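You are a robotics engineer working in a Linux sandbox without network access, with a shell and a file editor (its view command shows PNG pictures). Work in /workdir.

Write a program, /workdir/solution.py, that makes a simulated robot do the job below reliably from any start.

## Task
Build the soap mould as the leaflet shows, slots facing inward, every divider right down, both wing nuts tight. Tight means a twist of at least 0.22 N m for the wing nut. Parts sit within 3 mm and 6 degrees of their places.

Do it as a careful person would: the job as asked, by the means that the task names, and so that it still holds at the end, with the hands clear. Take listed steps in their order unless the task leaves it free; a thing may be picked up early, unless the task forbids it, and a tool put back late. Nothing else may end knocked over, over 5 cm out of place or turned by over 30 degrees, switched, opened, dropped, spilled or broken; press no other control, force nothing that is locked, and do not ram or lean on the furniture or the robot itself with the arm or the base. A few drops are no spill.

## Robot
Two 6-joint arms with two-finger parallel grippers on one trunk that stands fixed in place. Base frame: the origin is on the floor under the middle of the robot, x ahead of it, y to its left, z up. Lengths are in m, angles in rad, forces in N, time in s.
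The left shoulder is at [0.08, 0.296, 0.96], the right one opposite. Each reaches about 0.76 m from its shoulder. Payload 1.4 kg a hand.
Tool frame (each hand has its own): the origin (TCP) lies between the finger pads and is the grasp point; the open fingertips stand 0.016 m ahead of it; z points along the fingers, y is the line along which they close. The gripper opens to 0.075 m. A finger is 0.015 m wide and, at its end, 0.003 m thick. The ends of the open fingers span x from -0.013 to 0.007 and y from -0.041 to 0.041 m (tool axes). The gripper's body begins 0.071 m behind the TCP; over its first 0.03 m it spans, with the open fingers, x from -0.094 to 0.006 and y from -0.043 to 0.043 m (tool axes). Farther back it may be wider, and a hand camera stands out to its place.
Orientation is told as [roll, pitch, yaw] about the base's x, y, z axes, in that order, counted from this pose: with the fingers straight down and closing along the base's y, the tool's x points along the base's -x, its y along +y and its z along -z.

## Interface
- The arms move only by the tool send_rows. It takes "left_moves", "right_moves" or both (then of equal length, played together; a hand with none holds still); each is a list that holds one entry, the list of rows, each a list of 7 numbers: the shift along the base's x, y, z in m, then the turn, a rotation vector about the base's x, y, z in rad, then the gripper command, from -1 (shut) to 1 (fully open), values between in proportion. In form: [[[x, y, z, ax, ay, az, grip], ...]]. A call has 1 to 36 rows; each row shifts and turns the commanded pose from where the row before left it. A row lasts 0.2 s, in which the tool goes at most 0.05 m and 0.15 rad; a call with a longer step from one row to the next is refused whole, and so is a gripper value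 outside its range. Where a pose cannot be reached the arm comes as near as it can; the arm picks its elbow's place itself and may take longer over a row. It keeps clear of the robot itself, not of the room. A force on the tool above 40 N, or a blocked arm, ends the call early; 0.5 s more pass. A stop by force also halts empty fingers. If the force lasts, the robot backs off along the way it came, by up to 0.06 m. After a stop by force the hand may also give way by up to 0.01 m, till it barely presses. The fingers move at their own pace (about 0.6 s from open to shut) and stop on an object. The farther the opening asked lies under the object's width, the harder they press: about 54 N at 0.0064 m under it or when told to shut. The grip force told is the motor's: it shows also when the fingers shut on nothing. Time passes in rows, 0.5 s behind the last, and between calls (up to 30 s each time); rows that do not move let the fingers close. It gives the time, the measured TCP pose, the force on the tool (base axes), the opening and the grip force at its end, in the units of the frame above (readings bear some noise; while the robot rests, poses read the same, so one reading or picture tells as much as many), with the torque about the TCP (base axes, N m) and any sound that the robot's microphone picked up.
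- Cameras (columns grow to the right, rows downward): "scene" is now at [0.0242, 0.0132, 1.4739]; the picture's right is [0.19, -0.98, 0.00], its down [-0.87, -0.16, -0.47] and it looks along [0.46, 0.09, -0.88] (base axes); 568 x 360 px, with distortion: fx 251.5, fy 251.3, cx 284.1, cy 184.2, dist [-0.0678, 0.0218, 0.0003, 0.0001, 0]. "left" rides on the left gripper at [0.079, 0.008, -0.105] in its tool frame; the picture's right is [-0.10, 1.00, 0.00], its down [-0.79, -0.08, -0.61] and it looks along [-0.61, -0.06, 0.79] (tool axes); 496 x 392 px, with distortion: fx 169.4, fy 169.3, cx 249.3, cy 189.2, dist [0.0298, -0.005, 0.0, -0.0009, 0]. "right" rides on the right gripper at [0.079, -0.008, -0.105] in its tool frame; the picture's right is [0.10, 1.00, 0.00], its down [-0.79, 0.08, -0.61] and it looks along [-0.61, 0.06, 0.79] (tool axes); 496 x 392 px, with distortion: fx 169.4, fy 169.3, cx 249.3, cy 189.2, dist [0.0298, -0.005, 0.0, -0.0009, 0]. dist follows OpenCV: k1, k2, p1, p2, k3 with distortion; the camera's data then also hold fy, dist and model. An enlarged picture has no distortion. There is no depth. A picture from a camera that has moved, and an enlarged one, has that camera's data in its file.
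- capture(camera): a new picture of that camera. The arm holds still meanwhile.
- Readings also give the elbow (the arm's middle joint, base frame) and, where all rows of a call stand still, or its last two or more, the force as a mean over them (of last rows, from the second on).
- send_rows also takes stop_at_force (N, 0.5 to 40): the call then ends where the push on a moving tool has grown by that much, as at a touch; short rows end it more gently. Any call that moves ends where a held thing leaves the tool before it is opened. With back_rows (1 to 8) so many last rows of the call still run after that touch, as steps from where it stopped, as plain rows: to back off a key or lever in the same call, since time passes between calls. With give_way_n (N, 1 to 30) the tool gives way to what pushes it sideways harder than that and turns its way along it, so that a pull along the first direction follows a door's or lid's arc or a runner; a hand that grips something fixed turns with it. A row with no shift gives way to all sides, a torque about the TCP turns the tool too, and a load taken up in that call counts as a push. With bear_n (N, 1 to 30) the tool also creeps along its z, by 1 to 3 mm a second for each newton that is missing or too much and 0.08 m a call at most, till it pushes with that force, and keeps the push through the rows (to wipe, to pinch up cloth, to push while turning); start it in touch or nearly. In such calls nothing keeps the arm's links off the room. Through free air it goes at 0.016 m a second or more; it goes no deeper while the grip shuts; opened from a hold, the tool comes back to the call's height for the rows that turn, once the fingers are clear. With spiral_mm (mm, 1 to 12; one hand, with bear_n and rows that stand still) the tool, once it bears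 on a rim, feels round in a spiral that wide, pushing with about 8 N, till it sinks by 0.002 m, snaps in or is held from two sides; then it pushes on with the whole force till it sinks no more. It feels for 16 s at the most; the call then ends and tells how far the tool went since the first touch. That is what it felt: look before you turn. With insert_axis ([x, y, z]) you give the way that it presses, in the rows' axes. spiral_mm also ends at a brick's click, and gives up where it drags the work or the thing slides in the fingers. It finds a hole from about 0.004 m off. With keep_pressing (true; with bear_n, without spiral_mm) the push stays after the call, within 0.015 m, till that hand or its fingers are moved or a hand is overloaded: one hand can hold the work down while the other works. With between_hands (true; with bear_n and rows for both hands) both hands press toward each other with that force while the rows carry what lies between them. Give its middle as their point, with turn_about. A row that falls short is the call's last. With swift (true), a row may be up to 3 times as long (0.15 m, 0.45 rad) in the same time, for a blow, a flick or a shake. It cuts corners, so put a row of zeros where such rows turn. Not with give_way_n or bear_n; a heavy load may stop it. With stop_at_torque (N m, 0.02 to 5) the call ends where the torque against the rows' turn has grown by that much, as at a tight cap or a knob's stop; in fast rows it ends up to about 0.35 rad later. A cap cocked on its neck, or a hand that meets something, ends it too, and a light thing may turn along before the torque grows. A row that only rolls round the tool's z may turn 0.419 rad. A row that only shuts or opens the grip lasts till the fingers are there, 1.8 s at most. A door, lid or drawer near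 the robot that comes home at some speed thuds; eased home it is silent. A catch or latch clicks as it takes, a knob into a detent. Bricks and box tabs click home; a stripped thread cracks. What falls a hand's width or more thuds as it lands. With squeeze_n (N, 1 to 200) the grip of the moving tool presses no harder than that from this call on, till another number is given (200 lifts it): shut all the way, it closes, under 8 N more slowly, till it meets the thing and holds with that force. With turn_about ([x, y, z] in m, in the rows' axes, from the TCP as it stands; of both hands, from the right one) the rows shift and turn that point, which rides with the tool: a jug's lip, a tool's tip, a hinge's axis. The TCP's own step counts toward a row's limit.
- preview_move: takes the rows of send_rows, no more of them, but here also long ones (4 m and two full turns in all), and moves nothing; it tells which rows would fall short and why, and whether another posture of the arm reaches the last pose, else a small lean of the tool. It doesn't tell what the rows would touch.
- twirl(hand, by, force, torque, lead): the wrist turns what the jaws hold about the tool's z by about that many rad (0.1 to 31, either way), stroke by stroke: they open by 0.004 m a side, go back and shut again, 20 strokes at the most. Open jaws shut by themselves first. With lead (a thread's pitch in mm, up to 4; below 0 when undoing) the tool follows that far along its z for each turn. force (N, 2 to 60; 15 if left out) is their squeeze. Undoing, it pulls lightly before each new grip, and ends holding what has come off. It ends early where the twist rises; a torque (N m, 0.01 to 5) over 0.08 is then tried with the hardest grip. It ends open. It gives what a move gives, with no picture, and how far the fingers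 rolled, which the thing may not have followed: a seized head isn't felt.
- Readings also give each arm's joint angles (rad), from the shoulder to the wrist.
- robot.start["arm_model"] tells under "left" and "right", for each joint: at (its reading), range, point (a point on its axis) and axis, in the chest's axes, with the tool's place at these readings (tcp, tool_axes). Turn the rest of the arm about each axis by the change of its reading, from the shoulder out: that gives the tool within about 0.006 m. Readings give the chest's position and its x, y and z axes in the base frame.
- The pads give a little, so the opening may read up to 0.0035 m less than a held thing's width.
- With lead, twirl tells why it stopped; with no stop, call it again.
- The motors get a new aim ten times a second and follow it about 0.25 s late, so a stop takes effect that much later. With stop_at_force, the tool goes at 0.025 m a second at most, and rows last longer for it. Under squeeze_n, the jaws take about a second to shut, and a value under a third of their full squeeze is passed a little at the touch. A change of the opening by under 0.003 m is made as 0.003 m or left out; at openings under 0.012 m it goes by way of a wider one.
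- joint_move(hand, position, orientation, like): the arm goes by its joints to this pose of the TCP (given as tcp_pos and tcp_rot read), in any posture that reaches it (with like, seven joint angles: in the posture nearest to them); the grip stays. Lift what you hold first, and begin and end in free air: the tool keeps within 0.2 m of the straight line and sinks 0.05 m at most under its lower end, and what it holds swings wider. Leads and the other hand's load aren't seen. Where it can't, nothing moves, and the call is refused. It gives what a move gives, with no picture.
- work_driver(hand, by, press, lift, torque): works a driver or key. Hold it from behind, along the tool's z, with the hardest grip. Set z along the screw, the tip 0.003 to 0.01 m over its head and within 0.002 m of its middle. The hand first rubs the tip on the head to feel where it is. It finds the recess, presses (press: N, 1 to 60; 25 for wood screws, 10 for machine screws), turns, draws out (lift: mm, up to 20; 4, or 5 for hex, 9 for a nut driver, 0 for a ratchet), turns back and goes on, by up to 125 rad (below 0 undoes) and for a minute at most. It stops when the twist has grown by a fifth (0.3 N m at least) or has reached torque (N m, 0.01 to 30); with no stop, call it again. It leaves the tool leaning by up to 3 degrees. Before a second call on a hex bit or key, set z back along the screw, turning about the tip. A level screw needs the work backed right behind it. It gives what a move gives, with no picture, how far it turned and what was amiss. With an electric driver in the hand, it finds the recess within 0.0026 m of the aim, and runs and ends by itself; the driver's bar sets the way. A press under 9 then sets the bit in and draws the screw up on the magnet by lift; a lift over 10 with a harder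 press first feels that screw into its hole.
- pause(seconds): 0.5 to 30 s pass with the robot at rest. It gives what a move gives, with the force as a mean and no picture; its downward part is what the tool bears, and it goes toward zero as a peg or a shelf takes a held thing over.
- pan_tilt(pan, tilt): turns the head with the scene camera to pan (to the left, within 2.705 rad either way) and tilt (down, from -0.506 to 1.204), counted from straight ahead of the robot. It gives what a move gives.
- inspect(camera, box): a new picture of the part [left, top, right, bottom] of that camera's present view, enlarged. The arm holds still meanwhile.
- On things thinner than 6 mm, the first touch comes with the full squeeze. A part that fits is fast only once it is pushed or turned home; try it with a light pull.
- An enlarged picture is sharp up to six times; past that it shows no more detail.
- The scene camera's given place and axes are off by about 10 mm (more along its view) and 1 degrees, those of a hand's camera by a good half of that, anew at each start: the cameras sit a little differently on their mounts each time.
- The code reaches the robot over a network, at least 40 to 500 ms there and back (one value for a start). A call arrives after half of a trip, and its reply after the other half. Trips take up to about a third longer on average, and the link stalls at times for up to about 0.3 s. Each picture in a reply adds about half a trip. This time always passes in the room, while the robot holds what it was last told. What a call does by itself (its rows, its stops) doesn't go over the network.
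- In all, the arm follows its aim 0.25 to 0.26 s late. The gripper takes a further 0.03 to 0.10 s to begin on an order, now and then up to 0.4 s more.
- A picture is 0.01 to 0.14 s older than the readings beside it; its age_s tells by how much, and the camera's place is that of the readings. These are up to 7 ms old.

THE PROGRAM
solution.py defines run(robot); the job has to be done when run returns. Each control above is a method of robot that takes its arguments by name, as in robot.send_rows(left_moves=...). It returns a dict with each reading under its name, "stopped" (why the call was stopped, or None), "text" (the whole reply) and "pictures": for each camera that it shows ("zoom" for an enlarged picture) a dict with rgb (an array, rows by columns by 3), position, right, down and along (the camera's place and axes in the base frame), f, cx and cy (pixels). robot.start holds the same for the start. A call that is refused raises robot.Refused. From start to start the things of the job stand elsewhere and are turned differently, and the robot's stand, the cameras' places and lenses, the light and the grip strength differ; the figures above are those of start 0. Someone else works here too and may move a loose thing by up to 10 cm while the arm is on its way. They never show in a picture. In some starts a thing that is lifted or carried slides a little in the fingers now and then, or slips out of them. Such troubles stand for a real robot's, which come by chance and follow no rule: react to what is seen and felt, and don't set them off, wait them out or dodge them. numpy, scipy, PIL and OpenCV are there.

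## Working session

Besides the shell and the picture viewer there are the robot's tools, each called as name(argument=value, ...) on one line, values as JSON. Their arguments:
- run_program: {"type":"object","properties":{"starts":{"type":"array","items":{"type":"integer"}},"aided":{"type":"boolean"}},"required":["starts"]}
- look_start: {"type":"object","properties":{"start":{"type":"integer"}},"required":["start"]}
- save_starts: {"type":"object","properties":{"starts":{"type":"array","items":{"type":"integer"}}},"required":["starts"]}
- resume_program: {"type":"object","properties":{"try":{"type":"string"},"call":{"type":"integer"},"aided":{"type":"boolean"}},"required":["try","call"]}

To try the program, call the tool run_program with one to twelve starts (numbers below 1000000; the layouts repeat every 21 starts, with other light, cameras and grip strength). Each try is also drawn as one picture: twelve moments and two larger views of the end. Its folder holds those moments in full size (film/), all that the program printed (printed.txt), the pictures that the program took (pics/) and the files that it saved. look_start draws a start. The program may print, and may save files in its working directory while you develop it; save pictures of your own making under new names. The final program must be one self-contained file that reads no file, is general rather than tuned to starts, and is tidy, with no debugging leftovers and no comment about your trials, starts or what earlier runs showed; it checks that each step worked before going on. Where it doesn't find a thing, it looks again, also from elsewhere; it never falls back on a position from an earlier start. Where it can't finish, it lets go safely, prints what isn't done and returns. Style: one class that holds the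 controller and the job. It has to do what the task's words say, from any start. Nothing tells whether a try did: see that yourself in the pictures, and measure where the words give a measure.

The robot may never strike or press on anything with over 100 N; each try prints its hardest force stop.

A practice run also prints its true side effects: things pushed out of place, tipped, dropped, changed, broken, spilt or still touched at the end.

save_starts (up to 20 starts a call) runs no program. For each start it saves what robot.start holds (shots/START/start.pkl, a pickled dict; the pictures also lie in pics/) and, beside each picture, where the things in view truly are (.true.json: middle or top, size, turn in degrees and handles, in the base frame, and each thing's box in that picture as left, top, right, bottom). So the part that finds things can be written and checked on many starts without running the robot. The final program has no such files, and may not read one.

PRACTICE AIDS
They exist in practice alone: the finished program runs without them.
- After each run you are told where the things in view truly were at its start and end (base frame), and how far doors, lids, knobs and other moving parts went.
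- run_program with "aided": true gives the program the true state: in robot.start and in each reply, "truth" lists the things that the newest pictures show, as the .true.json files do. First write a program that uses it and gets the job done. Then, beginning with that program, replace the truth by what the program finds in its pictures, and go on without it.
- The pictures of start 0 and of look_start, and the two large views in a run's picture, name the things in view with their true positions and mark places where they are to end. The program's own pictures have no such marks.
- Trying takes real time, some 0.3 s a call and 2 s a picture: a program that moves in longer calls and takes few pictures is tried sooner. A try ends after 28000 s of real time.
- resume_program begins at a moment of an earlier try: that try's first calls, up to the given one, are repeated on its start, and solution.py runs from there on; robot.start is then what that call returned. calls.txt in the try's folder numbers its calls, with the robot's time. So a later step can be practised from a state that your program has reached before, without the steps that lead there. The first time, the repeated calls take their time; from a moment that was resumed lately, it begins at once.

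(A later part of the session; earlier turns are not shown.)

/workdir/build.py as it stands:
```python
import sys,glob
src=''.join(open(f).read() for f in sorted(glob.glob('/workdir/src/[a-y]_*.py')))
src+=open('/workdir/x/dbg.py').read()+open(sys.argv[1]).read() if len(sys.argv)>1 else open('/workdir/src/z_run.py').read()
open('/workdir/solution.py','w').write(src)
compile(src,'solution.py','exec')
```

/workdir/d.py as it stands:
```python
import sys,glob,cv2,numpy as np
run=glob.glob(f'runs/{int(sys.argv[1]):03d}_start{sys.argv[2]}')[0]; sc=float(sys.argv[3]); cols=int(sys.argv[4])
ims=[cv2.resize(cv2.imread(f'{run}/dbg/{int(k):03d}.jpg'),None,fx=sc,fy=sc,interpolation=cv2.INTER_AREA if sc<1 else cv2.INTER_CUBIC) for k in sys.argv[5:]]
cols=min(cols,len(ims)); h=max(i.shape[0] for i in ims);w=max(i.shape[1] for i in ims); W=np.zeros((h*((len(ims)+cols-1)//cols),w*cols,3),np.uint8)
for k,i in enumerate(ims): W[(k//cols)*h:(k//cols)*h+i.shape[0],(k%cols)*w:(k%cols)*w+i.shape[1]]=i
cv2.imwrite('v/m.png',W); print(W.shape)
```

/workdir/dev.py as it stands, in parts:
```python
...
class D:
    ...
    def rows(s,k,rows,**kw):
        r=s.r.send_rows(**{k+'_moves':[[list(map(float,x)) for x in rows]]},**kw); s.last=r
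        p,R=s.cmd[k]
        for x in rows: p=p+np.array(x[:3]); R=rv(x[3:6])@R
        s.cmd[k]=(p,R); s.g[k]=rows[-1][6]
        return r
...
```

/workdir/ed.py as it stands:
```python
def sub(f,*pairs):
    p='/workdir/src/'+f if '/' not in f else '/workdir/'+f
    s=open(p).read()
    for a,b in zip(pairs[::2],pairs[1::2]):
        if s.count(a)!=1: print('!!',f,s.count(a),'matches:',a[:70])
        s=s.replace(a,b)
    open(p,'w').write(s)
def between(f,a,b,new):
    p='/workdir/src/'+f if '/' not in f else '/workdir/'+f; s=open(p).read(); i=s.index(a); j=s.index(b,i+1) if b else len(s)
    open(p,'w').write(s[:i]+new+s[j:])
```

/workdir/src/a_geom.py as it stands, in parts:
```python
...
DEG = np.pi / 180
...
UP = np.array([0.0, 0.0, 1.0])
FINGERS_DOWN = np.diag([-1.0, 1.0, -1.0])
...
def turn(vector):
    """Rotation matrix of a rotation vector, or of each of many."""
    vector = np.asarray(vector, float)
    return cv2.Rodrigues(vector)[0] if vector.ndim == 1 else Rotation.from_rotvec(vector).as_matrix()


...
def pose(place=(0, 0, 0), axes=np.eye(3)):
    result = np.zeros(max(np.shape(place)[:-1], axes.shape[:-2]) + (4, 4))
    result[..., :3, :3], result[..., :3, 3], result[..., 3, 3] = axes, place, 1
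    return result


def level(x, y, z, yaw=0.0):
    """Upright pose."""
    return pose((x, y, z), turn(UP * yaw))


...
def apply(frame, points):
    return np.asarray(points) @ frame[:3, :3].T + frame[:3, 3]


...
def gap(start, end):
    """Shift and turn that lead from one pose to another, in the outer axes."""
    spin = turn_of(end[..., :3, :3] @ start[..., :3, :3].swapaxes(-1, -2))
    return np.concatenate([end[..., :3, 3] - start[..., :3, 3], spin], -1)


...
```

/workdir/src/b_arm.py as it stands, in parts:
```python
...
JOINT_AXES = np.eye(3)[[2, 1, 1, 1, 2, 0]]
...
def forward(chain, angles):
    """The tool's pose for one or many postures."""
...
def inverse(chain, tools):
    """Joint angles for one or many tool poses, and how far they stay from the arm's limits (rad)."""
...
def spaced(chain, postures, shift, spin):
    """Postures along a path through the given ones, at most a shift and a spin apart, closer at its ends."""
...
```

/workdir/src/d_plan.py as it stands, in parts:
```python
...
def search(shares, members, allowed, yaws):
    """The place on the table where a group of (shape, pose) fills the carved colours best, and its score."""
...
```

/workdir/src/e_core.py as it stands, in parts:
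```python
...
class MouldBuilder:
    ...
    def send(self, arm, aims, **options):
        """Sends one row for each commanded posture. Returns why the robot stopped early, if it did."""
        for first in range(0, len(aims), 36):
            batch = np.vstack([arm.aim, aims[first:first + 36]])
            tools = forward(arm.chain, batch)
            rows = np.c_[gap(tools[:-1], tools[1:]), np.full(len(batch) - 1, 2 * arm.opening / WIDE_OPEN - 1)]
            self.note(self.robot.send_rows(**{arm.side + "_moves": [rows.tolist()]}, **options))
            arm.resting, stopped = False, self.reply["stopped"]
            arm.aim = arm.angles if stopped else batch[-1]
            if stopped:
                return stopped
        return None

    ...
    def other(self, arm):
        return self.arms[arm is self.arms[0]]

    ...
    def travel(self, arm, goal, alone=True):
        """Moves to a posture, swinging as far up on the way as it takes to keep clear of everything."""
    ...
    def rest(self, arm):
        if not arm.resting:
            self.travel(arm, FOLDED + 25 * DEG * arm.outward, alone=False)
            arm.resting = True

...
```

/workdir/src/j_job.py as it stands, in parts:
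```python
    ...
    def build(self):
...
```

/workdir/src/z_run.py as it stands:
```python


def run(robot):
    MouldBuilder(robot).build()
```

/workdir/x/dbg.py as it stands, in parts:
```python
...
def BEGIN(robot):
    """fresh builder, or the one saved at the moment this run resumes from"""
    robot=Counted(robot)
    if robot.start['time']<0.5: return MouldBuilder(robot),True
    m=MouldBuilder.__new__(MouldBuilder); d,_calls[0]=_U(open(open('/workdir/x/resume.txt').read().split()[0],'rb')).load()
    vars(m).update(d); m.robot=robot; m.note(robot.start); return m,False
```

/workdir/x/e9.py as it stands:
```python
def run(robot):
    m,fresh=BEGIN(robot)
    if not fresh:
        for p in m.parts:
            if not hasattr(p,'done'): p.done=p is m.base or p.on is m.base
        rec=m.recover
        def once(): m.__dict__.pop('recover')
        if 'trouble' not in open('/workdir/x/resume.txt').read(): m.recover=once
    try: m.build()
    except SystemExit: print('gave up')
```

View /workdir/runs/030_start2/film.png

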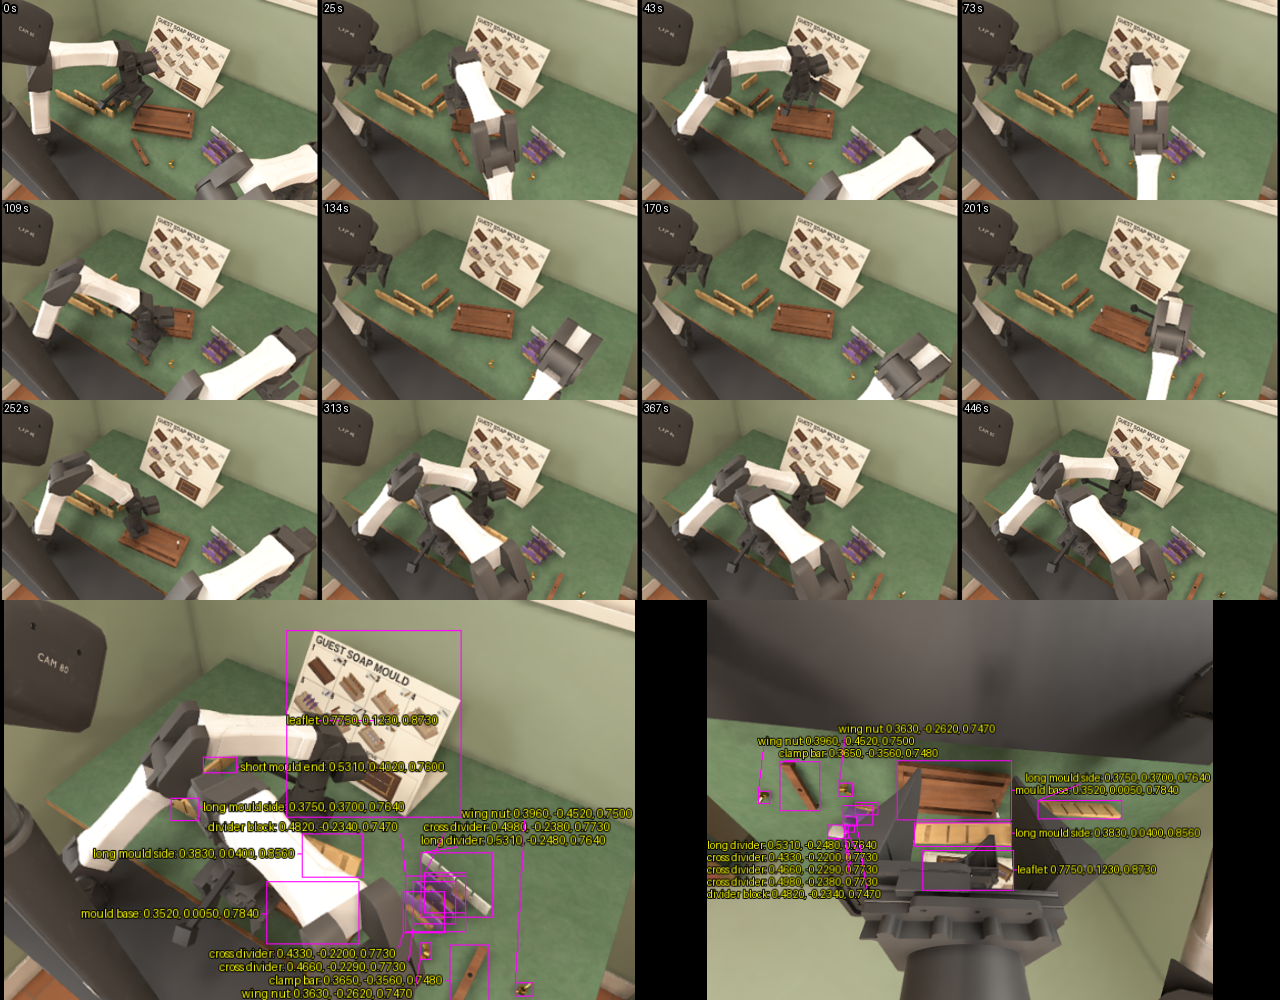

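```bash
cd /workdir && cat >> x/dbg.py <<'EOF'
def LAG(m,arm):
    g=gap(forward(arm.chain,arm.aim),forward(arm.chain,arm.angles)); t=m.reply['text']
    note=t[:t.find('time:')].strip() if 'time:' in t else t[:300]
    if norm(g[:3])>0.02 or m.reply['stopped'] or 'reach' in t or 'short' in t or 'clear' in t:
        print('  LAG call',_calls[0],arm.side,(g[:3]*1e3).round(),'q',(arm.aim/DEG).round(),repr(note[:400]))
EOF
cat > /tmp/p.py <<'EOF'
from ed import sub
sub('src/e_core.py', "            arm.aim = arm.angles if stopped else batch[-1]\n", "            arm.aim = arm.angles if stopped else batch[-1]\n            LAG(self, arm)\n")
EOF
PYTHONPATH=. python3 /tmp/p.py && python3 build.py x/e9.py && echo /workdir/runs/030_start2/state167.pkl > x/resume.txt; sed -n '/saved base/,$p' runs/030_start2/printed.txt | head -30 | cut -c1-200
```

```text
== saved base call 167 t 280.6
  scores [199.86 112.44  23.18  14.18  -8.48 -18.72]
#29 examine l SIDE z2.1 0.95/301 shift [ 5.9  0.6 -0.3] fix [ 0.2 -0.3 -0.1]
  scores [200.92 200.85 113.97 113.83]
#30 examine l SIDE z2.3 0.96/302 shift [ 0.1 -0.4  0.1] fix [ 0.1 -0.2 -0. ]
plan long side [2.2] left slop (0, 0) tip [54.  0. 46.] tilt [0, 0] to [406.05  -0.21 754.  ] 87
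#31 look l SIDE z1.7 0.97/192 shift [ 2.2 -2.2 -0.4] fix [-0.2 -0.1  0. ]
#32 look l SIDE z1.7 0.99/203 shift [0.2 0.8 0.2] fix [ 0.5 -0.1 -0. ]
  approach miss [ 0.2  0.2  0.5 -0.2  0.1  0.1] [-0.2  0.4  0. ]
  width 0.0114 0.012
#33 load l SIDE z1.5 0.90/125 shift [0. 0. 0.] fix [0. 0. 0.] held [-0.2 -0.3 -0.3 -0.2  0.4 -0. ]
#34 load l SIDE z1.5 0.79/113 shift [0. 0. 0.] fix [0. 0. 0.] held [ 0.  -0.3 -0.1 -0.7 -0.  -0.1]
#35 look l BASE z1.4 0.99/541 0.82/119 shift [ 1.1 -0.1 -0.4] fix [-1.3  0.1 -0.3] held [ 0. -0. -0. -0. -0.  0.]
  watch [253. 186. 314. 294. 226. 257. 266. 141. 305. 257. 319. 255.] [ 0.06 -0.03  1.1 ] [ -2.39 -11.04 -15.39  38.11  43.88  -1.73]
#36 side r SIDE z4.0 0.98/832 1.00/364 shift [0. 0. 0.] fix [0. 0. 0.]
   change [-0.  -0.1  0.4  0.2  0.  -0. ]
#37 look l BASE z6.0 0.99/529 0.88/146 shift [-0.1  1.6  0.2] fix [ 0.2 -0.2 -0. ] held [ 0.   0.1 -0.1 -0.2 -0.  -0.1]
  from [11.2 12.3 14.9  3.9 -1.5  3.2]
#38 side r SIDE z4.0 0.98/547 1.00/386 shift [0. 0. 0.] fix [0. 0. 0.]
   change [ 0.4 -0.1 -0.5  0.2 -0.  -0. ]
  at [11.8 12.4 14.2  4.2 -1.5  3.2] [ 1.  -0.7 -1.2]
#39 look l BASE z6.0 0.99/575 0.84/141 shift [-0.4 -0.2 -0.1] fix [-0.4 -0.  -0. ] held [-0.4  0.1  0.  -0.2 -0.  -0. ]
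  from [11.6 12.1 13.9  4.  -1.6  3.3]
#40 side r SIDE z4.0 0.98/547 1.00/398 shift [0. 0. 0.] fix [0. 0. 0.]
   change [-0.2  0.1 -1.2  0.2 -0.1  0.1]
  at [12.6 11.2 12.5  4.2 -1.8  3.6] [ 4.8 -3.4 -1.6]
#41 look l BASE z6.0 0.96/562 0.87/137 shift [-0.3 -0.1 -0.1] fix [-0.2 -0.   0. ] held [-0.  -0.   0.1 -0.2 -0.1 -0.1]
  from [12.4 12.6 12.1  4.3 -1.9  3.2]
#42 side r SIDE z4.0 0.97/546 1.00/400 shift [0. 0. 0.] fix [0. 0. 0.]
   change [ 0.2 -0.   1.2  0.2  0.1  0. ]
```

resume_program(try="030_start2", call=167, aided=true)

```text
start 2: the program ran to its end; ended at 464 s after 117 calls; force stops 0; side effects: mould side is still touched; picture: runs/031_start2/film.png
truly, at the start (base frame, m): mould base middle [0.484, 0.043, 0.784], turned -67.0 degrees; long mould side middle [0.331, 0.45, 0.764], turned -87.0 degrees; short mould end middle [0.461, 0.245, 0.76], turned 172.0 degrees; clamp bar middle [0.296, 0.04, 0.748], turned -28.0 degrees; long mould side middle [0.375, 0.37, 0.764], turned 90.0 degrees; short mould end middle [0.531, 0.402, 0.76], turned 175.0 degrees; clamp bar middle [0.483, 0.304, 0.748], turned 89.0 degrees; long divider middle [0.531, -0.248, 0.764], turned -106.0 degrees; cross divider middle [0.433, -0.22, 0.773], turned -106.0 degrees; cross divider middle [0.466, -0.229, 0.773], turned -106.0 degrees; cross divider middle [0.498, -0.238, 0.773], turned -106.0 degrees; wing nut middle [0.322, -0.099, 0.747], turned 31.0 degrees; wing nut middle [0.363, -0.262, 0.747], turned -178.0 degrees; divider block middle [0.482, -0.234, 0.747], turned -106.0 degrees
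truly, at the end (base frame, m): mould base middle [0.353, 0.005, 0.784], turned -93.0 degrees; long mould side middle [0.379, 0.042, 0.87], turned 97.0 degrees; short mould end middle [0.461, 0.245, 0.76], turned 172.0 degrees; clamp bar middle [0.365, -0.356, 0.748], turned -90.0 degrees; long mould side middle [0.375, 0.37, 0.764], turned 90.0 degrees; short mould end middle [0.531, 0.402, 0.76], turned 175.0 degrees; clamp bar middle [0.483, 0.304, 0.748], turned 89.0 degrees; long divider middle [0.531, -0.248, 0.764], turned -106.0 degrees; cross divider middle [0.433, -0.22, 0.773], turned -106.0 degrees; cross divider middle [0.466, -0.229, 0.773], turned -106.0 degrees; cross divider middle [0.498, -0.238, 0.773], turned -106.0 degrees; wing nut middle [0.396, -0.452, 0.75], turned 150.0 degrees; wing nut middle [0.363, -0.262, 0.747], turned -178.0 degrees; divider block middle [0.482, -0.234, 0.747], turned -106.0 degrees; leaflet middle [0.775, 0.123, 0.873], turned -98.0 degrees
 ''
  LAG call 259 left [-11.  26.   8.] q [-42.  46. -14.  57.   1.  58.] ''
#23 look l BASE z5.9 1.00/599 0.88/144 shift [-2.2 -0.6 -0.3] fix [-0.1 -0.1 -0.2] held [-0.5  0.2 -0.1 -0.3  0.   0.1]
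  LAG call 262 left [-10.  27.   8.] q [-42.  47. -14.  57.   1.  58.] ''
  LAG call 263 left [-10.  27.   8.] q [-42.  47. -14.  57.   1.  58.] ''
  LAG call 264 left [-10.  27.   7.] q [-42.  47. -14.  57.   1.  58.] ''
  from [14.3 13.1 24.5  4.9 -1.4  4. ]
  LAG call 265 left [-10.  28.   7.] q [-41.  48. -14.  57.   0.  58.] ''
  LAG call 266 left [-11.  28.   7.] q [-42.  48. -13.  56.   1.  58.] ''
#24 side r SIDE z4.0 0.96/532 1.00/407 shift [0. 0. 0.] fix [0. 0. 0.]
   change [-0.1  0.2 -1.2  0.3 -0.4  0. ]
  at [15.1 14.2 12.9  5.8 -1.8  4.6] [-1.   1.1 -1.4]
  LAG call 268 left [-11.  29.   3.] q [-41.  46. -13.  57.   1.  58.] ''
  LAG call 269 left [-11.  29.   4.] q [-41.  46. -13.  57.   1.  58.] ''
  LAG call 270 left [-11.  29.   4.] q [-41.  46. -13.  57.   1.  58.] ''
#25 look l BASE z5.7 0.99/599 0.83/144 shift [1.3 0.6 0.2] fix [ 0.5 -0.   0.1] held [ 0.4 -0.1  0.1 -0.2  0.  -0. ]
  LAG call 273 left [-11.  29.   6.] q [-41.  46. -14.  57.   0.  58.] ''
  LAG call 274 left [-11.  29.   5.] q [-41.  46. -14.  57.   0.  58.] ''
  LAG call 275 left [-11.  29.   5.] q [-41.  46. -14.  57.   0.  58.] ''
  from [15.6 14.2 23.3  5.3 -1.3  4.8]
  LAG call 276 left [-11.  27.   8.] q [-40.  48. -14.  57.  -0.  58.] ''
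  LAG call 277 left [-11.  29.   5.] q [-41.  47. -13.  55.   0.  58.] ''
#26 side r SIDE z4.0 0.97/527 1.00/429 shift [0. 0. 0.] fix [0. 0. 0.]
   change [ 0.   0.1 -0.2  0.2 -0.1 -0. ]
  at [15.9 14.8 12.   5.7 -1.3  4.7] [ 1.  -1.5 -1.1]
Setback: the long side would not go in.
  in build > work > fit_in > insert call 278 t 456.4
== saved trouble call 278 t 456.4
  LAG call 279 left [-11.  29.   4.] q [-40.  46. -18.  67.  -2.  55.] ''
  LAG call 280 left [-11.  28.   2.] q [-40.  44. -23.  73.  -2.  55.] ''
Setback: row 1 steps farther than a row can; nothing moved.
  in build > work > recover > free_hands > release > send > f > call > _answer call 281 t 460.8
== saved trouble call 281 t 460.8
  LAG call 282 left [ -5.  19. -12.] q [-38.  45. -29.  85.  -4.  53.] ''
  LAG call 283 left [ -6.  19. -43.] q [-38.  46. -39.  93.  -4.  53.] ''
Setback: row 1 steps farther than a row can; nothing moved.
  in build > work > recover > free_hands > release > send > f > call > _answer call 284 t 463.7
== saved trouble call 284 t 463.7
gave up
```

```bash
cd /workdir && grep -n "LAG" runs/031_start2/printed.txt | head -8 | cut -c1-250; ls runs/031_start2 | head -20; ls runs/0*/ | grep -v -E "pkl|pics|film|dbg|calls|printed" | sort | uniq | head -30; python3 - <<'EOF'
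import pickle
d=pickle.load(open('shots/2/start.pkl','rb'))
print(d['text'][:3000]); print(d.keys())
EOF
```

```text
14:  LAG call 184 right [-132.  -37.  101.] q [ 71.  17.  19.  38. -44.  67.] ''
18:  LAG call 186 left [-2.  1. 31.] q [-39.  49. -16.  60.  -2.  55.] ''
19:  LAG call 187 left [-4.  1. 39.] q [-39.  50. -15.  57.  -2.  55.] ''
20:  LAG call 188 left [-4.  3. 36.] q [-39.  51. -14.  57.  -2.  56.] ''
22:  LAG call 191 left [-2.  2. 37.] q [-39.  52. -13.  56.  -2.  56.] ''
23:  LAG call 192 left [-3.  4. 34.] q [-39.  51. -13.  56.  -1.  57.] ''
24:  LAG call 193 left [-4.  5. 32.] q [-39.  51. -13.  56.  -1.  58.] ''
26:  LAG call 194 left [-3.  6. 40.] q [-40.  52. -12.  55.  -0.  58.] ''
calls.txt
dbg
film
film.png
pics
printed.txt
solution.py
state167.pkl
state278.pkl
state281.pkl
state284.pkl

runs/002_start1/:
runs/003_start0/:
runs/004_start0/:
runs/005_start0/:
runs/005_start2/:
runs/006_start0/:
runs/007_start0/:
runs/008_start0/:
runs/009_start0/:
runs/010_start2/:
runs/010_start5/:
runs/011_start0/:
runs/011_start10/:
runs/012_start0/:
runs/012_start10/:
runs/013_start0/:
runs/014_start0/:
runs/014_start1/:
runs/014_start13/:
runs/014_start16/:
runs/014_start17/:
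runs/014_start9/:
runs/015_start0/:
runs/016_start0/:
runs/017_start0/:
runs/018_start0/:
runs/019_start0/:
runs/020_start0/:
runs/021_start0/:
time: 0.0
left_tcp_pos: [0.3158, 0.1061, 0.963]
left_tcp_rot: [-0.004, 0.002, -0.003]
left_ft_force: [-0.3, 0.5, 0.2]
left_torque: [-0.01, 0.02, -0.02]
left_gripper_width: 0.0749
left_gripper_force: 0.0
left_joint angles: [0.572, 0.326, 0.0, 1.511, 1.302, 1.567, 0.569]
left_elbow: [0.1478, 0.2429, 1.2099]
right_tcp_pos: [0.2593, -0.4687, 0.9616]
right_tcp_rot: [-0.012, -0.002, -0.001]
right_ft_force: [-0.3, -0.1, 0.5]
right_torque: [-0.03, 0.01, 0.01]
right_gripper_width: 0.0749
right_gripper_force: 0.1
right_joint angles: [-0.6, 0.086, 0.0, 1.81, 1.239, 1.58, -0.599]
right_elbow: [0.0948, -0.3241, 1.2231]
chest position: [0.0001, 0.0002, 0.96]
chest axes: [[1.0, 0.0, 0.0], [0.0, 1.0, 0.0], [0.0, 0.0, 1.0]]
dict_keys(['stopped', 'text', 'time', 'left_tcp_pos', 'left_tcp_rot', 'left_ft_force', 'left_torque', 'left_gripper_width', 'left_gripper_force', 'left_joint angles', 'left_elbow', 'right_tcp_pos', 'right_tcp_rot', 'right_ft_force', 'right_torque', 'right_gripper_width', 'right_gripper_force', 'right_joint angles', 'right_elbow', 'chest position', 'chest axes', 'pictures', 'arm_model'])
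```

```bash
cd /workdir && cat > x/e10.py <<'EOF'
def run(robot):
    m,fresh=BEGIN(robot)
    R=m.robot
    class W:
        Refused=R.Refused; start=R.start; n=0
        def __getattr__(s,k): return getattr(R,k)
        def send_rows(s,**kw):
            p=R.preview_move(**{k:v for k,v in kw.items() if k.endswith('moves')})
            r=R.send_rows(**kw)
            if _calls[0]>190:
                print('PREVIEW',list(kw),{k:v for k,v in p.items() if k!='text'},p['text'][:900])
                print('REPLY',[l for l in r['text'].split('\n') if not l.startswith(('left_','right_','chest','time','head'))], r['left_elbow'],r['right_elbow'],r['left_joint angles'],r['right_joint angles'])
                W.n+=1
                if W.n>7: raise SystemExit
            return r
    m.robot=W()
    m.recover=lambda:None
    try: m.build()
    except SystemExit: print('gave up')
EOF
python3 build.py x/e10.py
```

```text
(no output)
```

resume_program(try="030_start2", call=167, aided=true)

```text
start 2: the program ran to its end; ended at 326 s after 44 calls; force stops 0; side effects: mould side is still touched; picture: runs/032_start2/film.png
truly, at the start (base frame, m): mould base middle [0.484, 0.043, 0.784], turned -67.0 degrees; long mould side middle [0.331, 0.45, 0.764], turned -87.0 degrees; short mould end middle [0.461, 0.245, 0.76], turned 172.0 degrees; clamp bar middle [0.296, 0.04, 0.748], turned -28.0 degrees; long mould side middle [0.375, 0.37, 0.764], turned 90.0 degrees; short mould end middle [0.531, 0.402, 0.76], turned 175.0 degrees; clamp bar middle [0.483, 0.304, 0.748], turned 89.0 degrees; long divider middle [0.531, -0.248, 0.764], turned -106.0 degrees; cross divider middle [0.433, -0.22, 0.773], turned -106.0 degrees; cross divider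 middle [0.466, -0.229, 0.773], turned -106.0 degrees; cross divider middle [0.498, -0.238, 0.773], turned -106.0 degrees; wing nut middle [0.322, -0.099, 0.747], turned 31.0 degrees; wing nut middle [0.363, -0.262, 0.747], turned -178.0 degrees; divider block middle [0.482, -0.234, 0.747], turned -106.0 degrees
truly, at the end (base frame, m): mould base middle [0.353, 0.005, 0.784], turned -93.0 degrees; long mould side middle [0.401, 0.01, 0.793], turned 90.0 degrees; short mould end middle [0.461, 0.245, 0.76], turned 172.0 degrees; clamp bar middle [0.365, -0.356, 0.748], turned -90.0 degrees; long mould side middle [0.375, 0.37, 0.764], turned 90.0 degrees; short mould end middle [0.531, 0.402, 0.76], turned 175.0 degrees; clamp bar middle [0.483, 0.304, 0.748], turned 89.0 degrees; long divider middle [0.531, -0.248, 0.764], turned -106.0 degrees; cross divider middle [0.433, -0.22, 0.773], turned -106.0 degrees; cross divider middle [0.466, -0.229, 0.773], turned -106.0 degrees; cross divider middle [0.498, -0.238, 0.773], turned -106.0 degrees; wing nut middle [0.396, -0.452, 0.75], turned 150.0 degrees; wing nut middle [0.363, -0.262, 0.747], turned -178.0 degrees; divider block middle [0.482, -0.234, 0.747], turned -106.0 degrees; leaflet middle [0.775, 0.123, 0.873], turned -98.0 degrees
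': 4, 'foot_top_z': [0.766, 0.82]}, {'name': 'short mould end', 'centre': [0.461, 0.245, 0.76], 'size': [0.1, 0.01, 0.04], 'yaw': 172.0, 'tilt': 0, 'foot_top_z': [0.74, 0.78]}, {'name': 'clamp bar', 'centre': [0.365, -0.356, 0.748], 'size': [0.018, 0.136, 0.016], 'yaw': -90.0, 'tilt': 0, 'foot_top_z': [0.74, 0.756]}, {'name': 'long mould side', 'centre': [0.375, 0.37, 0.764], 'size': [0.244, 0.012, 0.048], 'yaw': 90.0, 'tilt': 0, 'foot_top_z': [0.74, 0.788]}, {'name': 'short mould end', 'centre': [0.531, 0.402, 0.76], 'size': [0.1, 0.01, 0.04], 'yaw': 175.0, 'tilt': 0, 'foot_top_z': [0.74, 0.78]}, {'name': 'clamp bar', 'centre': [0.483, 0.304, 0.748], 'size': [0.018, 0.136, 0.016], 'yaw': 89.0, 'tilt': 0, 'foot_top_z': [0.74, 0.756]}, {'name': 'long divider', 'centre': [0.531, -0.248, 0.764], 'size': [0.18, 0.004, 0.036], 'yaw': -106.0, 'tilt': 0, 'foot_top_z': [0.746, 0.782]}, {'name': 'cross divider', 'centre': [0.433, -0.22, 0.773], 'size': [0.1, 0.004, 0.054], 'yaw': -106.0, 'tilt': 0, 'foot_top_z': [0.746, 0.8]}, {'name': 'cross divider', 'centre': [0.466, -0.229, 0.773], 'size': [0.1, 0.004, 0.054], 'yaw': -106.0, 'tilt': 0, 'foot_top_z': [0.746, 0.8]}, {'name': 'cross divider', 'centre': [0.498, -0.238, 0.773], 'size': [0.1, 0.004, 0.054], 'yaw': -106.0, 'tilt': 0, 'foot_top_z': [0.746, 0.8]}, {'name': 'wing nut', 'centre': [0.396, -0.452, 0.75], 'size': [0.038, 0.015, 0.02], 'yaw': 150.0, 'tilt': 0, 'foot_top_z': [0.74, 0.76]}, {'name': 'wing nut', 'centre': [0.363, -0.262, 0.747], 'size': [0.038, 0.015, 0.02], 'yaw': -178.0, 'tilt': 90, 'foot_top_z': [0.74, 0.755]}, {'name': 'divider block', 'centre': [0.482, -0.234, 0.747], 'size': [0.07, 0.122, 0.014], 'yaw': -106.0, 'tilt': 0, 'foot_top_z': [0.74, 0.754]}, {'name': 'leaflet', 'centre': [0.775, 0.123, 0.873],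 'size': [0.42, 0.193, 0.265], 'yaw': -98.0, 'tilt': 0, 'foot_top_z': [0.74, 1.005]}], 'pictures': {}} left hand would fall short: row 1 (row 1: the arm would meet the other arm; short by 0.007 m and 0.035 rad; no clear posture reaches the last pose from here; it does with the tool turned by [0.0, 0.262, 0.0] rad about the base axes)
REPLY ['left hand out of reach, approached as far as the arm can: row 1 (row 1: the arm would meet the other arm; short by 0.007 m and 0.035 rad)', "left joints allow a turn about the tool's z of: [0.0, -3.142]"] [0.2349, 0.1639, 1.13] [0.076, -0.2591, 1.2231] [0.66, 0.869, 0.0, 1.246, 1.119, 1.515, -0.92] [1.187, 0.091, 0.0, 1.632, 1.335, 1.578, 1.145]
gave up
```

```bash
cd /workdir && grep -E "^(PREVIEW|REPLY)" runs/032_start2/printed.txt | sed -E "s/'truth.*'pictures': \{\}\}//" | cut -c1-620 | tail -12
```

```text
PREVIEW ['left_moves'] {'stopped': None, 'left hand would fall short': 'row 3 (row 3: the arm would meet the other arm; short by 0.006 m and 0.052 rad; no clear posture reaches the last pose from here; it does with the tool turned by [0.017, 0.262, 0.0] rad about the base axes)',  left hand would fall short: row 3 (row 3: the arm would meet the other arm; short by 0.006 m and 0.052 rad; no clear posture reaches the last pose from here; it does with the tool turned by [0.017, 0.262, 0.0] rad about the base axes)
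REPLY ['left hand out of reach, approached as far as the arm can: row 3 (row 3: the arm would meet the other arm; short by 0.005 m and 0.052 rad)', "left joints allow a turn about the tool's z of: [0.0, -3.142]"] [0.23, 0.1661, 1.1359] [0.076, -0.2591, 1.2231] [0.665, 0.84, 0.0, 1.248, 1.117, 1.527, -0.93] [1.187, 0.091, 0.0, 1.632, 1.335, 1.578, 1.145]
PREVIEW ['left_moves'] {'stopped': None, 'left hand would fall short': 'row 1 (row 1: the arm would meet the other arm; short by 0.004 m and 0.035 rad; no clear posture reaches the last pose from here; it does with the tool turned by [0.017, 0.262, 0.0] rad about the base axes)',  left hand would fall short: row 1 (row 1: the arm would meet the other arm; short by 0.004 m and 0.035 rad; no clear posture reaches the last pose from here; it does with the tool turned by [0.017, 0.262, 0.0] rad about the base axes)
REPLY ['left hand out of reach, approached as far as the arm can: row 1 (row 1: the arm would meet the other arm; short by 0.004 m and 0.035 rad)', "left joints allow a turn about the tool's z of: [0.0, -3.142]"] [0.2311, 0.166, 1.1359] [0.076, -0.2591, 1.2231] [0.665, 0.841, 0.0, 1.248, 1.117, 1.527, -0.93] [1.187, 0.091, 0.0, 1.632, 1.335, 1.578, 1.145]
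PREVIEW ['left_moves'] {'stopped': None, 'every row is in reach': '',  every row is in reach
REPLY ['left hand out of reach, approached as far as the arm can: row 3 (row 3: the arm would meet the other arm; short by 0.003 m and 0.017 rad)', "left joints allow a turn about the tool's z of: [0.0, -3.142]"] [0.2349, 0.1639, 1.13] [0.076, -0.2591, 1.2231] [0.661, 0.869, 0.0, 1.246, 1.121, 1.517, -0.92] [1.187, 0.091, 0.0, 1.632, 1.335, 1.578, 1.145]
PREVIEW ['left_moves'] {'stopped': None, 'left hand would fall short': 'row 1 (row 1: the arm would meet the other arm; short by 0.005 m and 0.035 rad; no clear posture reaches the last pose from here; it does with the tool turned by [0.017, 0.262, 0.0] rad about the base axes)',  left hand would fall short: row 1 (row 1: the arm would meet the other arm; short by 0.005 m and 0.035 rad; no clear posture reaches the last pose from here; it does with the tool turned by [0.017, 0.262, 0.0] rad about the base axes)
REPLY ['left hand out of reach, approached as far as the arm can: row 1 (row 1: the arm would meet the other arm; short by 0.005 m and 0.035 rad)', "left joints allow a turn about the tool's z of: [0.0, -3.142]"] [0.2349, 0.1639, 1.13] [0.076, -0.2591, 1.2231] [0.66, 0.869, 0.0, 1.246, 1.119, 1.515, -0.92] [1.187, 0.091, 0.0, 1.632, 1.335, 1.578, 1.145]
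PREVIEW ['left_moves'] {'stopped': None, 'left hand would fall short': 'row 1 (row 1: the arm would meet the other arm; short by 0.007 m and 0.035 rad; no clear posture reaches the last pose from here; it does with the tool turned by [0.0, 0.262, 0.0] rad about the base axes)',  left hand would fall short: row 1 (row 1: the arm would meet the other arm; short by 0.007 m and 0.035 rad; no clear posture reaches the last pose from here; it does with the tool turned by [0.0, 0.262, 0.0] rad about the base axes)
REPLY ['left hand out of reach, approached as far as the arm can: row 1 (row 1: the arm would meet the other arm; short by 0.007 m and 0.035 rad)', "left joints allow a turn about the tool's z of: [0.0, -3.142]"] [0.2349, 0.1639, 1.13] [0.076, -0.2591, 1.2231] [0.66, 0.869, 0.0, 1.246, 1.119, 1.515, -0.92] [1.187, 0.091, 0.0, 1.632, 1.335, 1.578, 1.145]
PREVIEW ['left_moves'] {'stopped': None, 'left hand would fall short': 'row 1 (row 1: the arm would meet the other arm; short by 0.007 m and 0.035 rad; no clear posture reaches the last pose from here; it does with the tool turned by [0.0, 0.262, 0.0] rad about the base axes)',  left hand would fall short: row 1 (row 1: the arm would meet the other arm; short by 0.007 m and 0.035 rad; no clear posture reaches the last pose from here; it does with the tool turned by [0.0, 0.262, 0.0] rad about the base axes)
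REPLY ['left hand out of reach, approached as far as the arm can: row 1 (row 1: the arm would meet the other arm; short by 0.007 m and 0.035 rad)', "left joints allow a turn about the tool's z of: [0.0, -3.142]"] [0.2349, 0.1639, 1.13] [0.076, -0.2591, 1.2231] [0.66, 0.869, 0.0, 1.246, 1.119, 1.515, -0.92] [1.187, 0.091, 0.0, 1.632, 1.335, 1.578, 1.145]
```

```bash
cd /workdir && cat > x/e10.py <<'EOF'
def run(robot):
    m,fresh=BEGIN(robot); rng=np.random.default_rng(1); out=[]
    for a in m.arms: m.rest(a)
    def preview(arm,q):
        path=np.vstack([arm.aim,spaced(arm.chain,np.array([arm.aim,q]),0.03,0.1)])[:37]
        T=forward(arm.chain,path); rows=np.c_[gap(T[:-1],T[1:]),np.ones(len(T)-1)]
        r=m.robot.preview_move(**{arm.side+'_moves':[rows.tolist()]})
        out.append(dict(side=arm.side,path=path,other=m.other(arm).aim,text=r['text']))
    for rep in range(12):
        w=m.arms[rep%2]; o=m.other(w); m.rest(o)
        if rep>=2:
            while True:
                T=level(rng.uniform(.28,.44),rng.uniform(-.11,.11),rng.uniform(.87,.93),rng.uniform(-2.5,2.5))@pose(axes=turn([0,rng.uniform(-.3,.3),0])@FINGERS_DOWN)
                q,room=inverse(w.chain,T)
                if room>0.15: break
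            m.travel(w,q); p=T[:3,3]*(1,1,0)+UP*0.78
        else: m.rest(w); p=np.array([.3,0,.78])
        for k in range(45):
            while True:
                q=np.array([rng.uniform(-1.6,-.2)*o.outward[0],rng.uniform(-.3,1.),rng.uniform(-.8,.6),rng.uniform(0,1.5),rng.uniform(-1.2,1.2),rng.uniform(-2,2)])
                T=forward(o.chain,q); q2,room=inverse(o.chain,T)
                if room>.1 and abs(q2-q).max()<.01 and T[2,3]>.8: break
            preview(o,q)
    pickle.dump((out,[a.chain for a in m.arms]),open('prev.pkl','wb'))
    import collections,re
    print(collections.Counter(re.sub(r'[\d.]+','',o['text'].split(';')[0])[:120] for o in out))
EOF
python3 build.py x/e10.py
```

```text
(no output)
```

run_program(starts=[0], aided=true)

```text
start 0: the program ran to its end; ended at 170 s after 561 calls; force stops 0; side effects: none; picture: runs/033_start0/film.png
truly, at the start (base frame, m): mould base middle [0.509, 0.13, 0.784], turned -90.0 degrees; long mould side middle [0.327, 0.382, 0.764], turned 92.0 degrees; short mould end middle [0.462, 0.316, 0.76], turned -31.0 degrees; clamp bar middle [0.351, 0.126, 0.748], turned 139.0 degrees; long mould side middle [0.65, 0.533, 0.764], turned 178.0 degrees; short mould end middle [0.625, 0.277, 0.76], turned -76.0 degrees; clamp bar middle [0.539, 0.411, 0.748], turned 6.0 degrees; long divider middle [0.584, -0.161, 0.764], turned -58.0 degrees; cross divider middle [0.498, -0.215, 0.773], turned -58.0 degrees; cross divider middle [0.526, -0.197, 0.773], turned -58.0 degrees; cross divider middle [0.555, -0.179, 0.773], turned -58.0 degrees; wing nut middle [0.384, 0.007, 0.747], turned 160.0 degrees; wing nut middle [0.429, -0.157, 0.747], turned -32.0 degrees; divider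 block middle [0.541, -0.188, 0.747], turned -58.0 degrees
truly, at the end (base frame, m): mould base middle [0.509, 0.13, 0.784], turned -90.0 degrees; long mould side middle [0.327, 0.382, 0.764], turned 92.0 degrees; short mould end middle [0.462, 0.316, 0.76], turned -31.0 degrees; clamp bar middle [0.351, 0.126, 0.748], turned 139.0 degrees; long mould side middle [0.65, 0.533, 0.764], turned 178.0 degrees; short mould end middle [0.625, 0.277, 0.76], turned -76.0 degrees; clamp bar middle [0.539, 0.411, 0.748], turned 6.0 degrees; long divider middle [0.584, -0.161, 0.764], turned -58.0 degrees; cross divider middle [0.498, -0.215, 0.773], turned -58.0 degrees; cross divider middle [0.526, -0.197, 0.773], turned -58.0 degrees; cross divider middle [0.555, -0.179, 0.773], turned -58.0 degrees; wing nut middle [0.384, 0.007, 0.747], turned 160.0 degrees; wing nut middle [0.429, -0.157, 0.747], turned -32.0 degrees; divider block middle [0.541, -0.188, 0.747], turned -58.0 degrees; leaflet middle [0.794, 0.028, 0.873], turned -100.0 degrees
 , , , , , , ,  (row : the arm would meet the other arm': 3, 'left hand would fall short: row , , , , , , ,  (row : the arm would meet the other arm': 3, 'right hand would fall short: row , , , , , , , , , , , , , , , , , , , , , ,  (row : the arm would meet the other arm': 3, 'right hand would fall short: row , , , , , , , , , , , , , , , , , , , ,  (row : the arm would meet the other arm': 3, 'right hand would fall short: row , , , , , , , , , , , , , , , , , ,  (row : the arm would meet the other arm': 3, 'right hand would fall short: row , , , , , , , , , , , , , , , , , , ,  (row : the arm would meet the other arm': 3, "left hand would fall short: row , , ,  (row : the arm would meet the robot's body": 3, 'left hand would fall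 short: row , , , , , , , , , , , , , , , , , , ,  (row : the arm would meet the other arm': 3, "right hand would fall short: row ,  (row : the arm would meet the robot's body": 2, 'right hand would fall short: row , , , , ,  (row : the arm would meet the other arm': 2, "right hand would fall short: row  (row : the arm would meet the robot's body": 2, 'left hand would fall short: row , , , , , , , , , , , , , , , , , , , ,  (row : the arm would meet the other arm': 1, 'left hand would fall short: row , , , , , , , , , , , , , , , , , ,  (row : the arm would meet the other arm': 1, "left hand would fall short: row  (row : the arm would meet the robot's body": 1, "left hand would fall short: row , , , , , ,  (row : the arm would meet the robot's body": 1, 'right hand would fall short: row , , , , , , , , , , , , , , , , , , , , , , ,  (row : the arm would meet the other arm': 1, 'right hand would fall short: row , , , , , , , , , , , , , , , , , , , , , , , ,  (row : the arm would meet the other ar': 1, 'right hand would fall short: row , , , , , , , , , , , , , , , , , , , , ,  (row : the arm would meet the other arm': 1, 'right hand would fall short: row , , , , , , , , , , , , , ,  (row : the arm would meet the other arm': 1, 'right hand would fall short: row , , , , , , , , , , , , ,  (row : the arm would meet the other arm': 1, 'right hand would fall short: row , , , , , , , , , , , ,  (row : the arm would meet the other arm': 1, "right hand would fall short: row , , , ,  (row : the arm would meet the robot's body": 1, "right hand would fall short: row , , , , , , ,  (row : the arm would meet the robot's body": 1, 'left hand would fall short: row , , , , , , , , , , , , , , , , ,  (row : the arm would meet the other arm': 1})
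```

```bash
cd /workdir && cat > t20.py <<'EOF'
from lib import *
import re,collections
np.set_printoptions(precision=3,suppress=True,linewidth=200)
out,ch=pickle.load(open('runs/033_start0/prev.pkl','rb')); C=dict(left=ch[0],right=ch[1]); O=dict(left='right',right='left')
print(ch[0].points,ch[0].tool)
print(collections.Counter(re.search(r'\(row \d+: ([^;]*)',o['text'])[1] if '(row' in o['text'] else o['text'] for o in out))
def frames(chain,q):
    F=[];T=np.eye(4)
    for k in range(6):
        R=turn(q[k]*JOINT_AXES[k]); T=T@pose(chain.points[k]-R@chain.points[k],R); F.append(T)
    return F
def skel(chain,q):
    F=frames(chain,q); P=chain.points
    sh,el,wr,ce=[apply(F[k],P[k]) for k in (1,2,3,4)]; T=F[5]@chain.tool
    segs=dict(upper=(sh,el),fore=(el,wr),wrist=(wr,ce),body=(ce,apply(T,(-.044,0,-.08))),fing=(apply(T,(-.044,0,-.08)),apply(T,(0,0,0))),cam=(apply(T,(0,0,-.11)),apply(T,(.08,0,-.105))))
    return {k:np.linspace(a,b,12) for k,(a,b) in segs.items()}
from scipy.spatial.distance import cdist
D=[]
for o in out:
    m=re.search(r'\(row (\d+): ([^;]*)',o['text']); k=int(m[1]) if m else len(o['path'])
    B=skel(C[O[o['side']]],o['other'])
    for i in range(1,min(k+1,len(o['path']))):
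        A=skel(C[o['side']],o['path'][i]); why='ok' if i<k else m[2]
        D.append((why,{(a,b):cdist(A[a],B[b]).min() for a in A for b in B},A))
if __name__=='__main__':
  keys=list(D[0][1])
  ok=np.array([[d[1][k] for k in keys] for d in D if d[0]=='ok']); bad=np.array([[d[1][k] for k in keys] for d in D if 'other arm' in d[0]])
  print(len(ok),len(bad)); print('ok min\n',ok.min(0).reshape(6,6)); print('bad: closest pair',collections.Counter(keys[i] for i in bad.argmin(1)))
  print(np.percentile(bad.min(1),[0,25,50,75,90,97,100]),np.percentile(ok.min(1),[0,1,5,10]))
  for i in np.argsort(-bad.min(1))[:14]: print(keys[bad[i].argmin()],bad[i].min().round(3),end='; ')
  print()
  for d in D:
    if 'body' in d[0]:
        P=np.vstack([d[2][k] for k in list(d[2])[1:]]); i=np.hypot(P[:,0],P[:,1]).argmin(); print(list(d[2])[1+i//12],P[i],end='; ')
  r=[min(np.hypot(*d[2][k][:,:2].T).min() for k in list(d[2])[1:]) for d in D if d[0]=='ok']; print('\nok radius',np.percentile(r,[0,1,3]))
EOF
OMP_NUM_THREADS=1 python3 t20.py
```

```text
[[0.06  0.3   0.919]
 [0.08  0.3   0.96 ]
 [0.08  0.3   1.224]
 [0.325 0.3   1.284]
 [0.399 0.3   1.284]
 [0.399 0.3   1.284]] [[-0.    -0.     1.     0.565]
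 [ 0.     1.     0.     0.3  ]
 [-1.     0.    -0.     1.24 ]
 [ 0.     0.     0.     1.   ]]
Counter({'every row is in reach': 318, 'the arm would meet the other arm': 202, "the arm would meet the robot's body": 20})
10757 202
ok min
 [[0.33  0.14  0.14  0.157 0.201 0.202]
 [0.16  0.081 0.081 0.112 0.134 0.082]
 [0.158 0.094 0.094 0.112 0.121 0.035]
 [0.12  0.096 0.096 0.091 0.054 0.028]
 [0.069 0.063 0.065 0.053 0.033 0.005]
 [0.12  0.047 0.047 0.043 0.017 0.005]]
bad: closest pair Counter({('fing', 'body'): 34, ('fing', 'fore'): 25, ('body', 'wrist'): 18, ('body', 'fore'): 15, ('fing', 'wrist'): 15, ('fing', 'cam'): 10, ('fing', 'fing'): 9, ('wrist', 'wrist'): 8, ('wrist', 'fore'): 8, ('body', 'cam'): 8, ('cam', 'body'): 7, ('wrist', 'cam'): 6, ('body', 'body'): 6, ('cam', 'wrist'): 6, ('cam', 'fore'): 5, ('fing', 'upper'): 4, ('cam', 'cam'): 4, ('body', 'fing'): 4, ('fore', 'wrist'): 3, ('wrist', 'body'): 3, ('fore', 'body'): 2, ('cam', 'fing'): 1, ('fore', 'fore'): 1})
[0.003 0.078 0.104 0.124 0.137 0.149 0.166] [0.005 0.075 0.118 0.143]
('body', 'wrist') 0.166; ('fing', 'body') 0.161; ('body', 'wrist') 0.158; ('body', 'wrist') 0.158; ('fing', 'body') 0.157; ('fing', 'body') 0.15; ('body', 'wrist') 0.149; ('body', 'fore') 0.149; ('fing', 'body') 0.149; ('fing', 'body') 0.144; ('body', 'wrist') 0.144; ('fing', 'body') 0.144; ('fing', 'body') 0.144; ('body', 'fing') 0.144; 
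cam [ 0.074 -0.037  0.853]; cam [0.009 0.027 1.385]; fore [0.164 0.075 1.135]; cam [-0.001 -0.042  1.285]; fore [0.126 0.039 1.142]; cam [0.023 0.01  1.077]; cam [-0.004  0.011  1.225]; fing [0.018 0.015 1.073]; fing [ 0.005 -0.008  1.437]; cam [ 0.195 -0.159  0.987]; cam [ 0.112 -0.087  0.918]; wrist [0.061 0.031 1.428]; fing [0.128 0.09  0.879]; cam [0.043 0.023 1.064]; fing [0.004 0.022 1.395]; cam [ 0.097 -0.091  0.985]; cam [ 0.152 -0.09   1.008]; fing [-0.003  0.059  1.172]; fing [ 0.015 -0.03   1.195]; fing [ 0.006 -0.014  1.161]; 
ok radius [0.005 0.089 0.138]
```

```bash
cd /workdir && grep -n -E "NUT|Setback|located wing" runs/030_start3/printed.txt | cut -c1-160 | head -20; python3 d.py 30 3 0.8 3 10 11 12 13 14 15
```

```text
10:located wing nut [0.61 0.39] [427.32 -71.5  747.57] -75
11:located wing nut [0.5  0.32] [ 350.   -307.4   747.57] -124
27:#8 examine r NUT z5.0 0.00/0 shift [-0. -0.  0.] fix [ 0. -0.  0.]
29:#9 examine r NUT z4.4 0.00/0 shift [0. 0. 0.] fix [-0.  0.  0.]
31:#10 examine r NUT z5.0 0.00/0 shift [ 0. -0.  0.] fix [ 0. -0. -0.]
32:Setback: the wing nut is not where it seemed to be.
43:located wing nut [0.53 0.34] [ 354.88 -301.77  747.57] -113
44:located wing nut [0.23 0.15] [465.17 -17.64 747.57] 30
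51:#13 examine r NUT z4.5 0.44/76 shift [ -5.8   4.9 -15.1] fix [-0.2 -0.   0. ]
53:#14 examine r NUT z6.0 0.55/92 shift [ 0.6  0.2 -0.2] fix [ 1.7  0.  -0. ]
55:#15 look r NUT z6.0 0.30/58 shift [1.7 1.3 0.2] fix [-1.4 -0.1  0.1]
56:Setback: the wing nut is no longer in its place.
67:located wing nut [0.54 0.34] [ 350.27 -304.97  747.57] -121
76:located wing nut [0.6  0.32] [ 350.44 -306.68  747.57] -119
77:located wing nut [0.3  0.21] [473.65 -22.04 747.57] -90
84:#18 examine r NUT z4.9 0.45/75 shift [ 1.9  0.5 14.8] fix [ 1.1  0.  -0. ]
86:#19 examine r NUT z6.0 0.53/86 shift [0.  0.1 0.1] fix [0.1 0.  0. ]
88:#20 look r NUT z5.9 0.29/61 shift [ 1.   1.5 -0.2] fix [-1.3 -0.1  0.1]
89:Setback: the wing nut is no longer in its place.
(620, 1191, 3)
```

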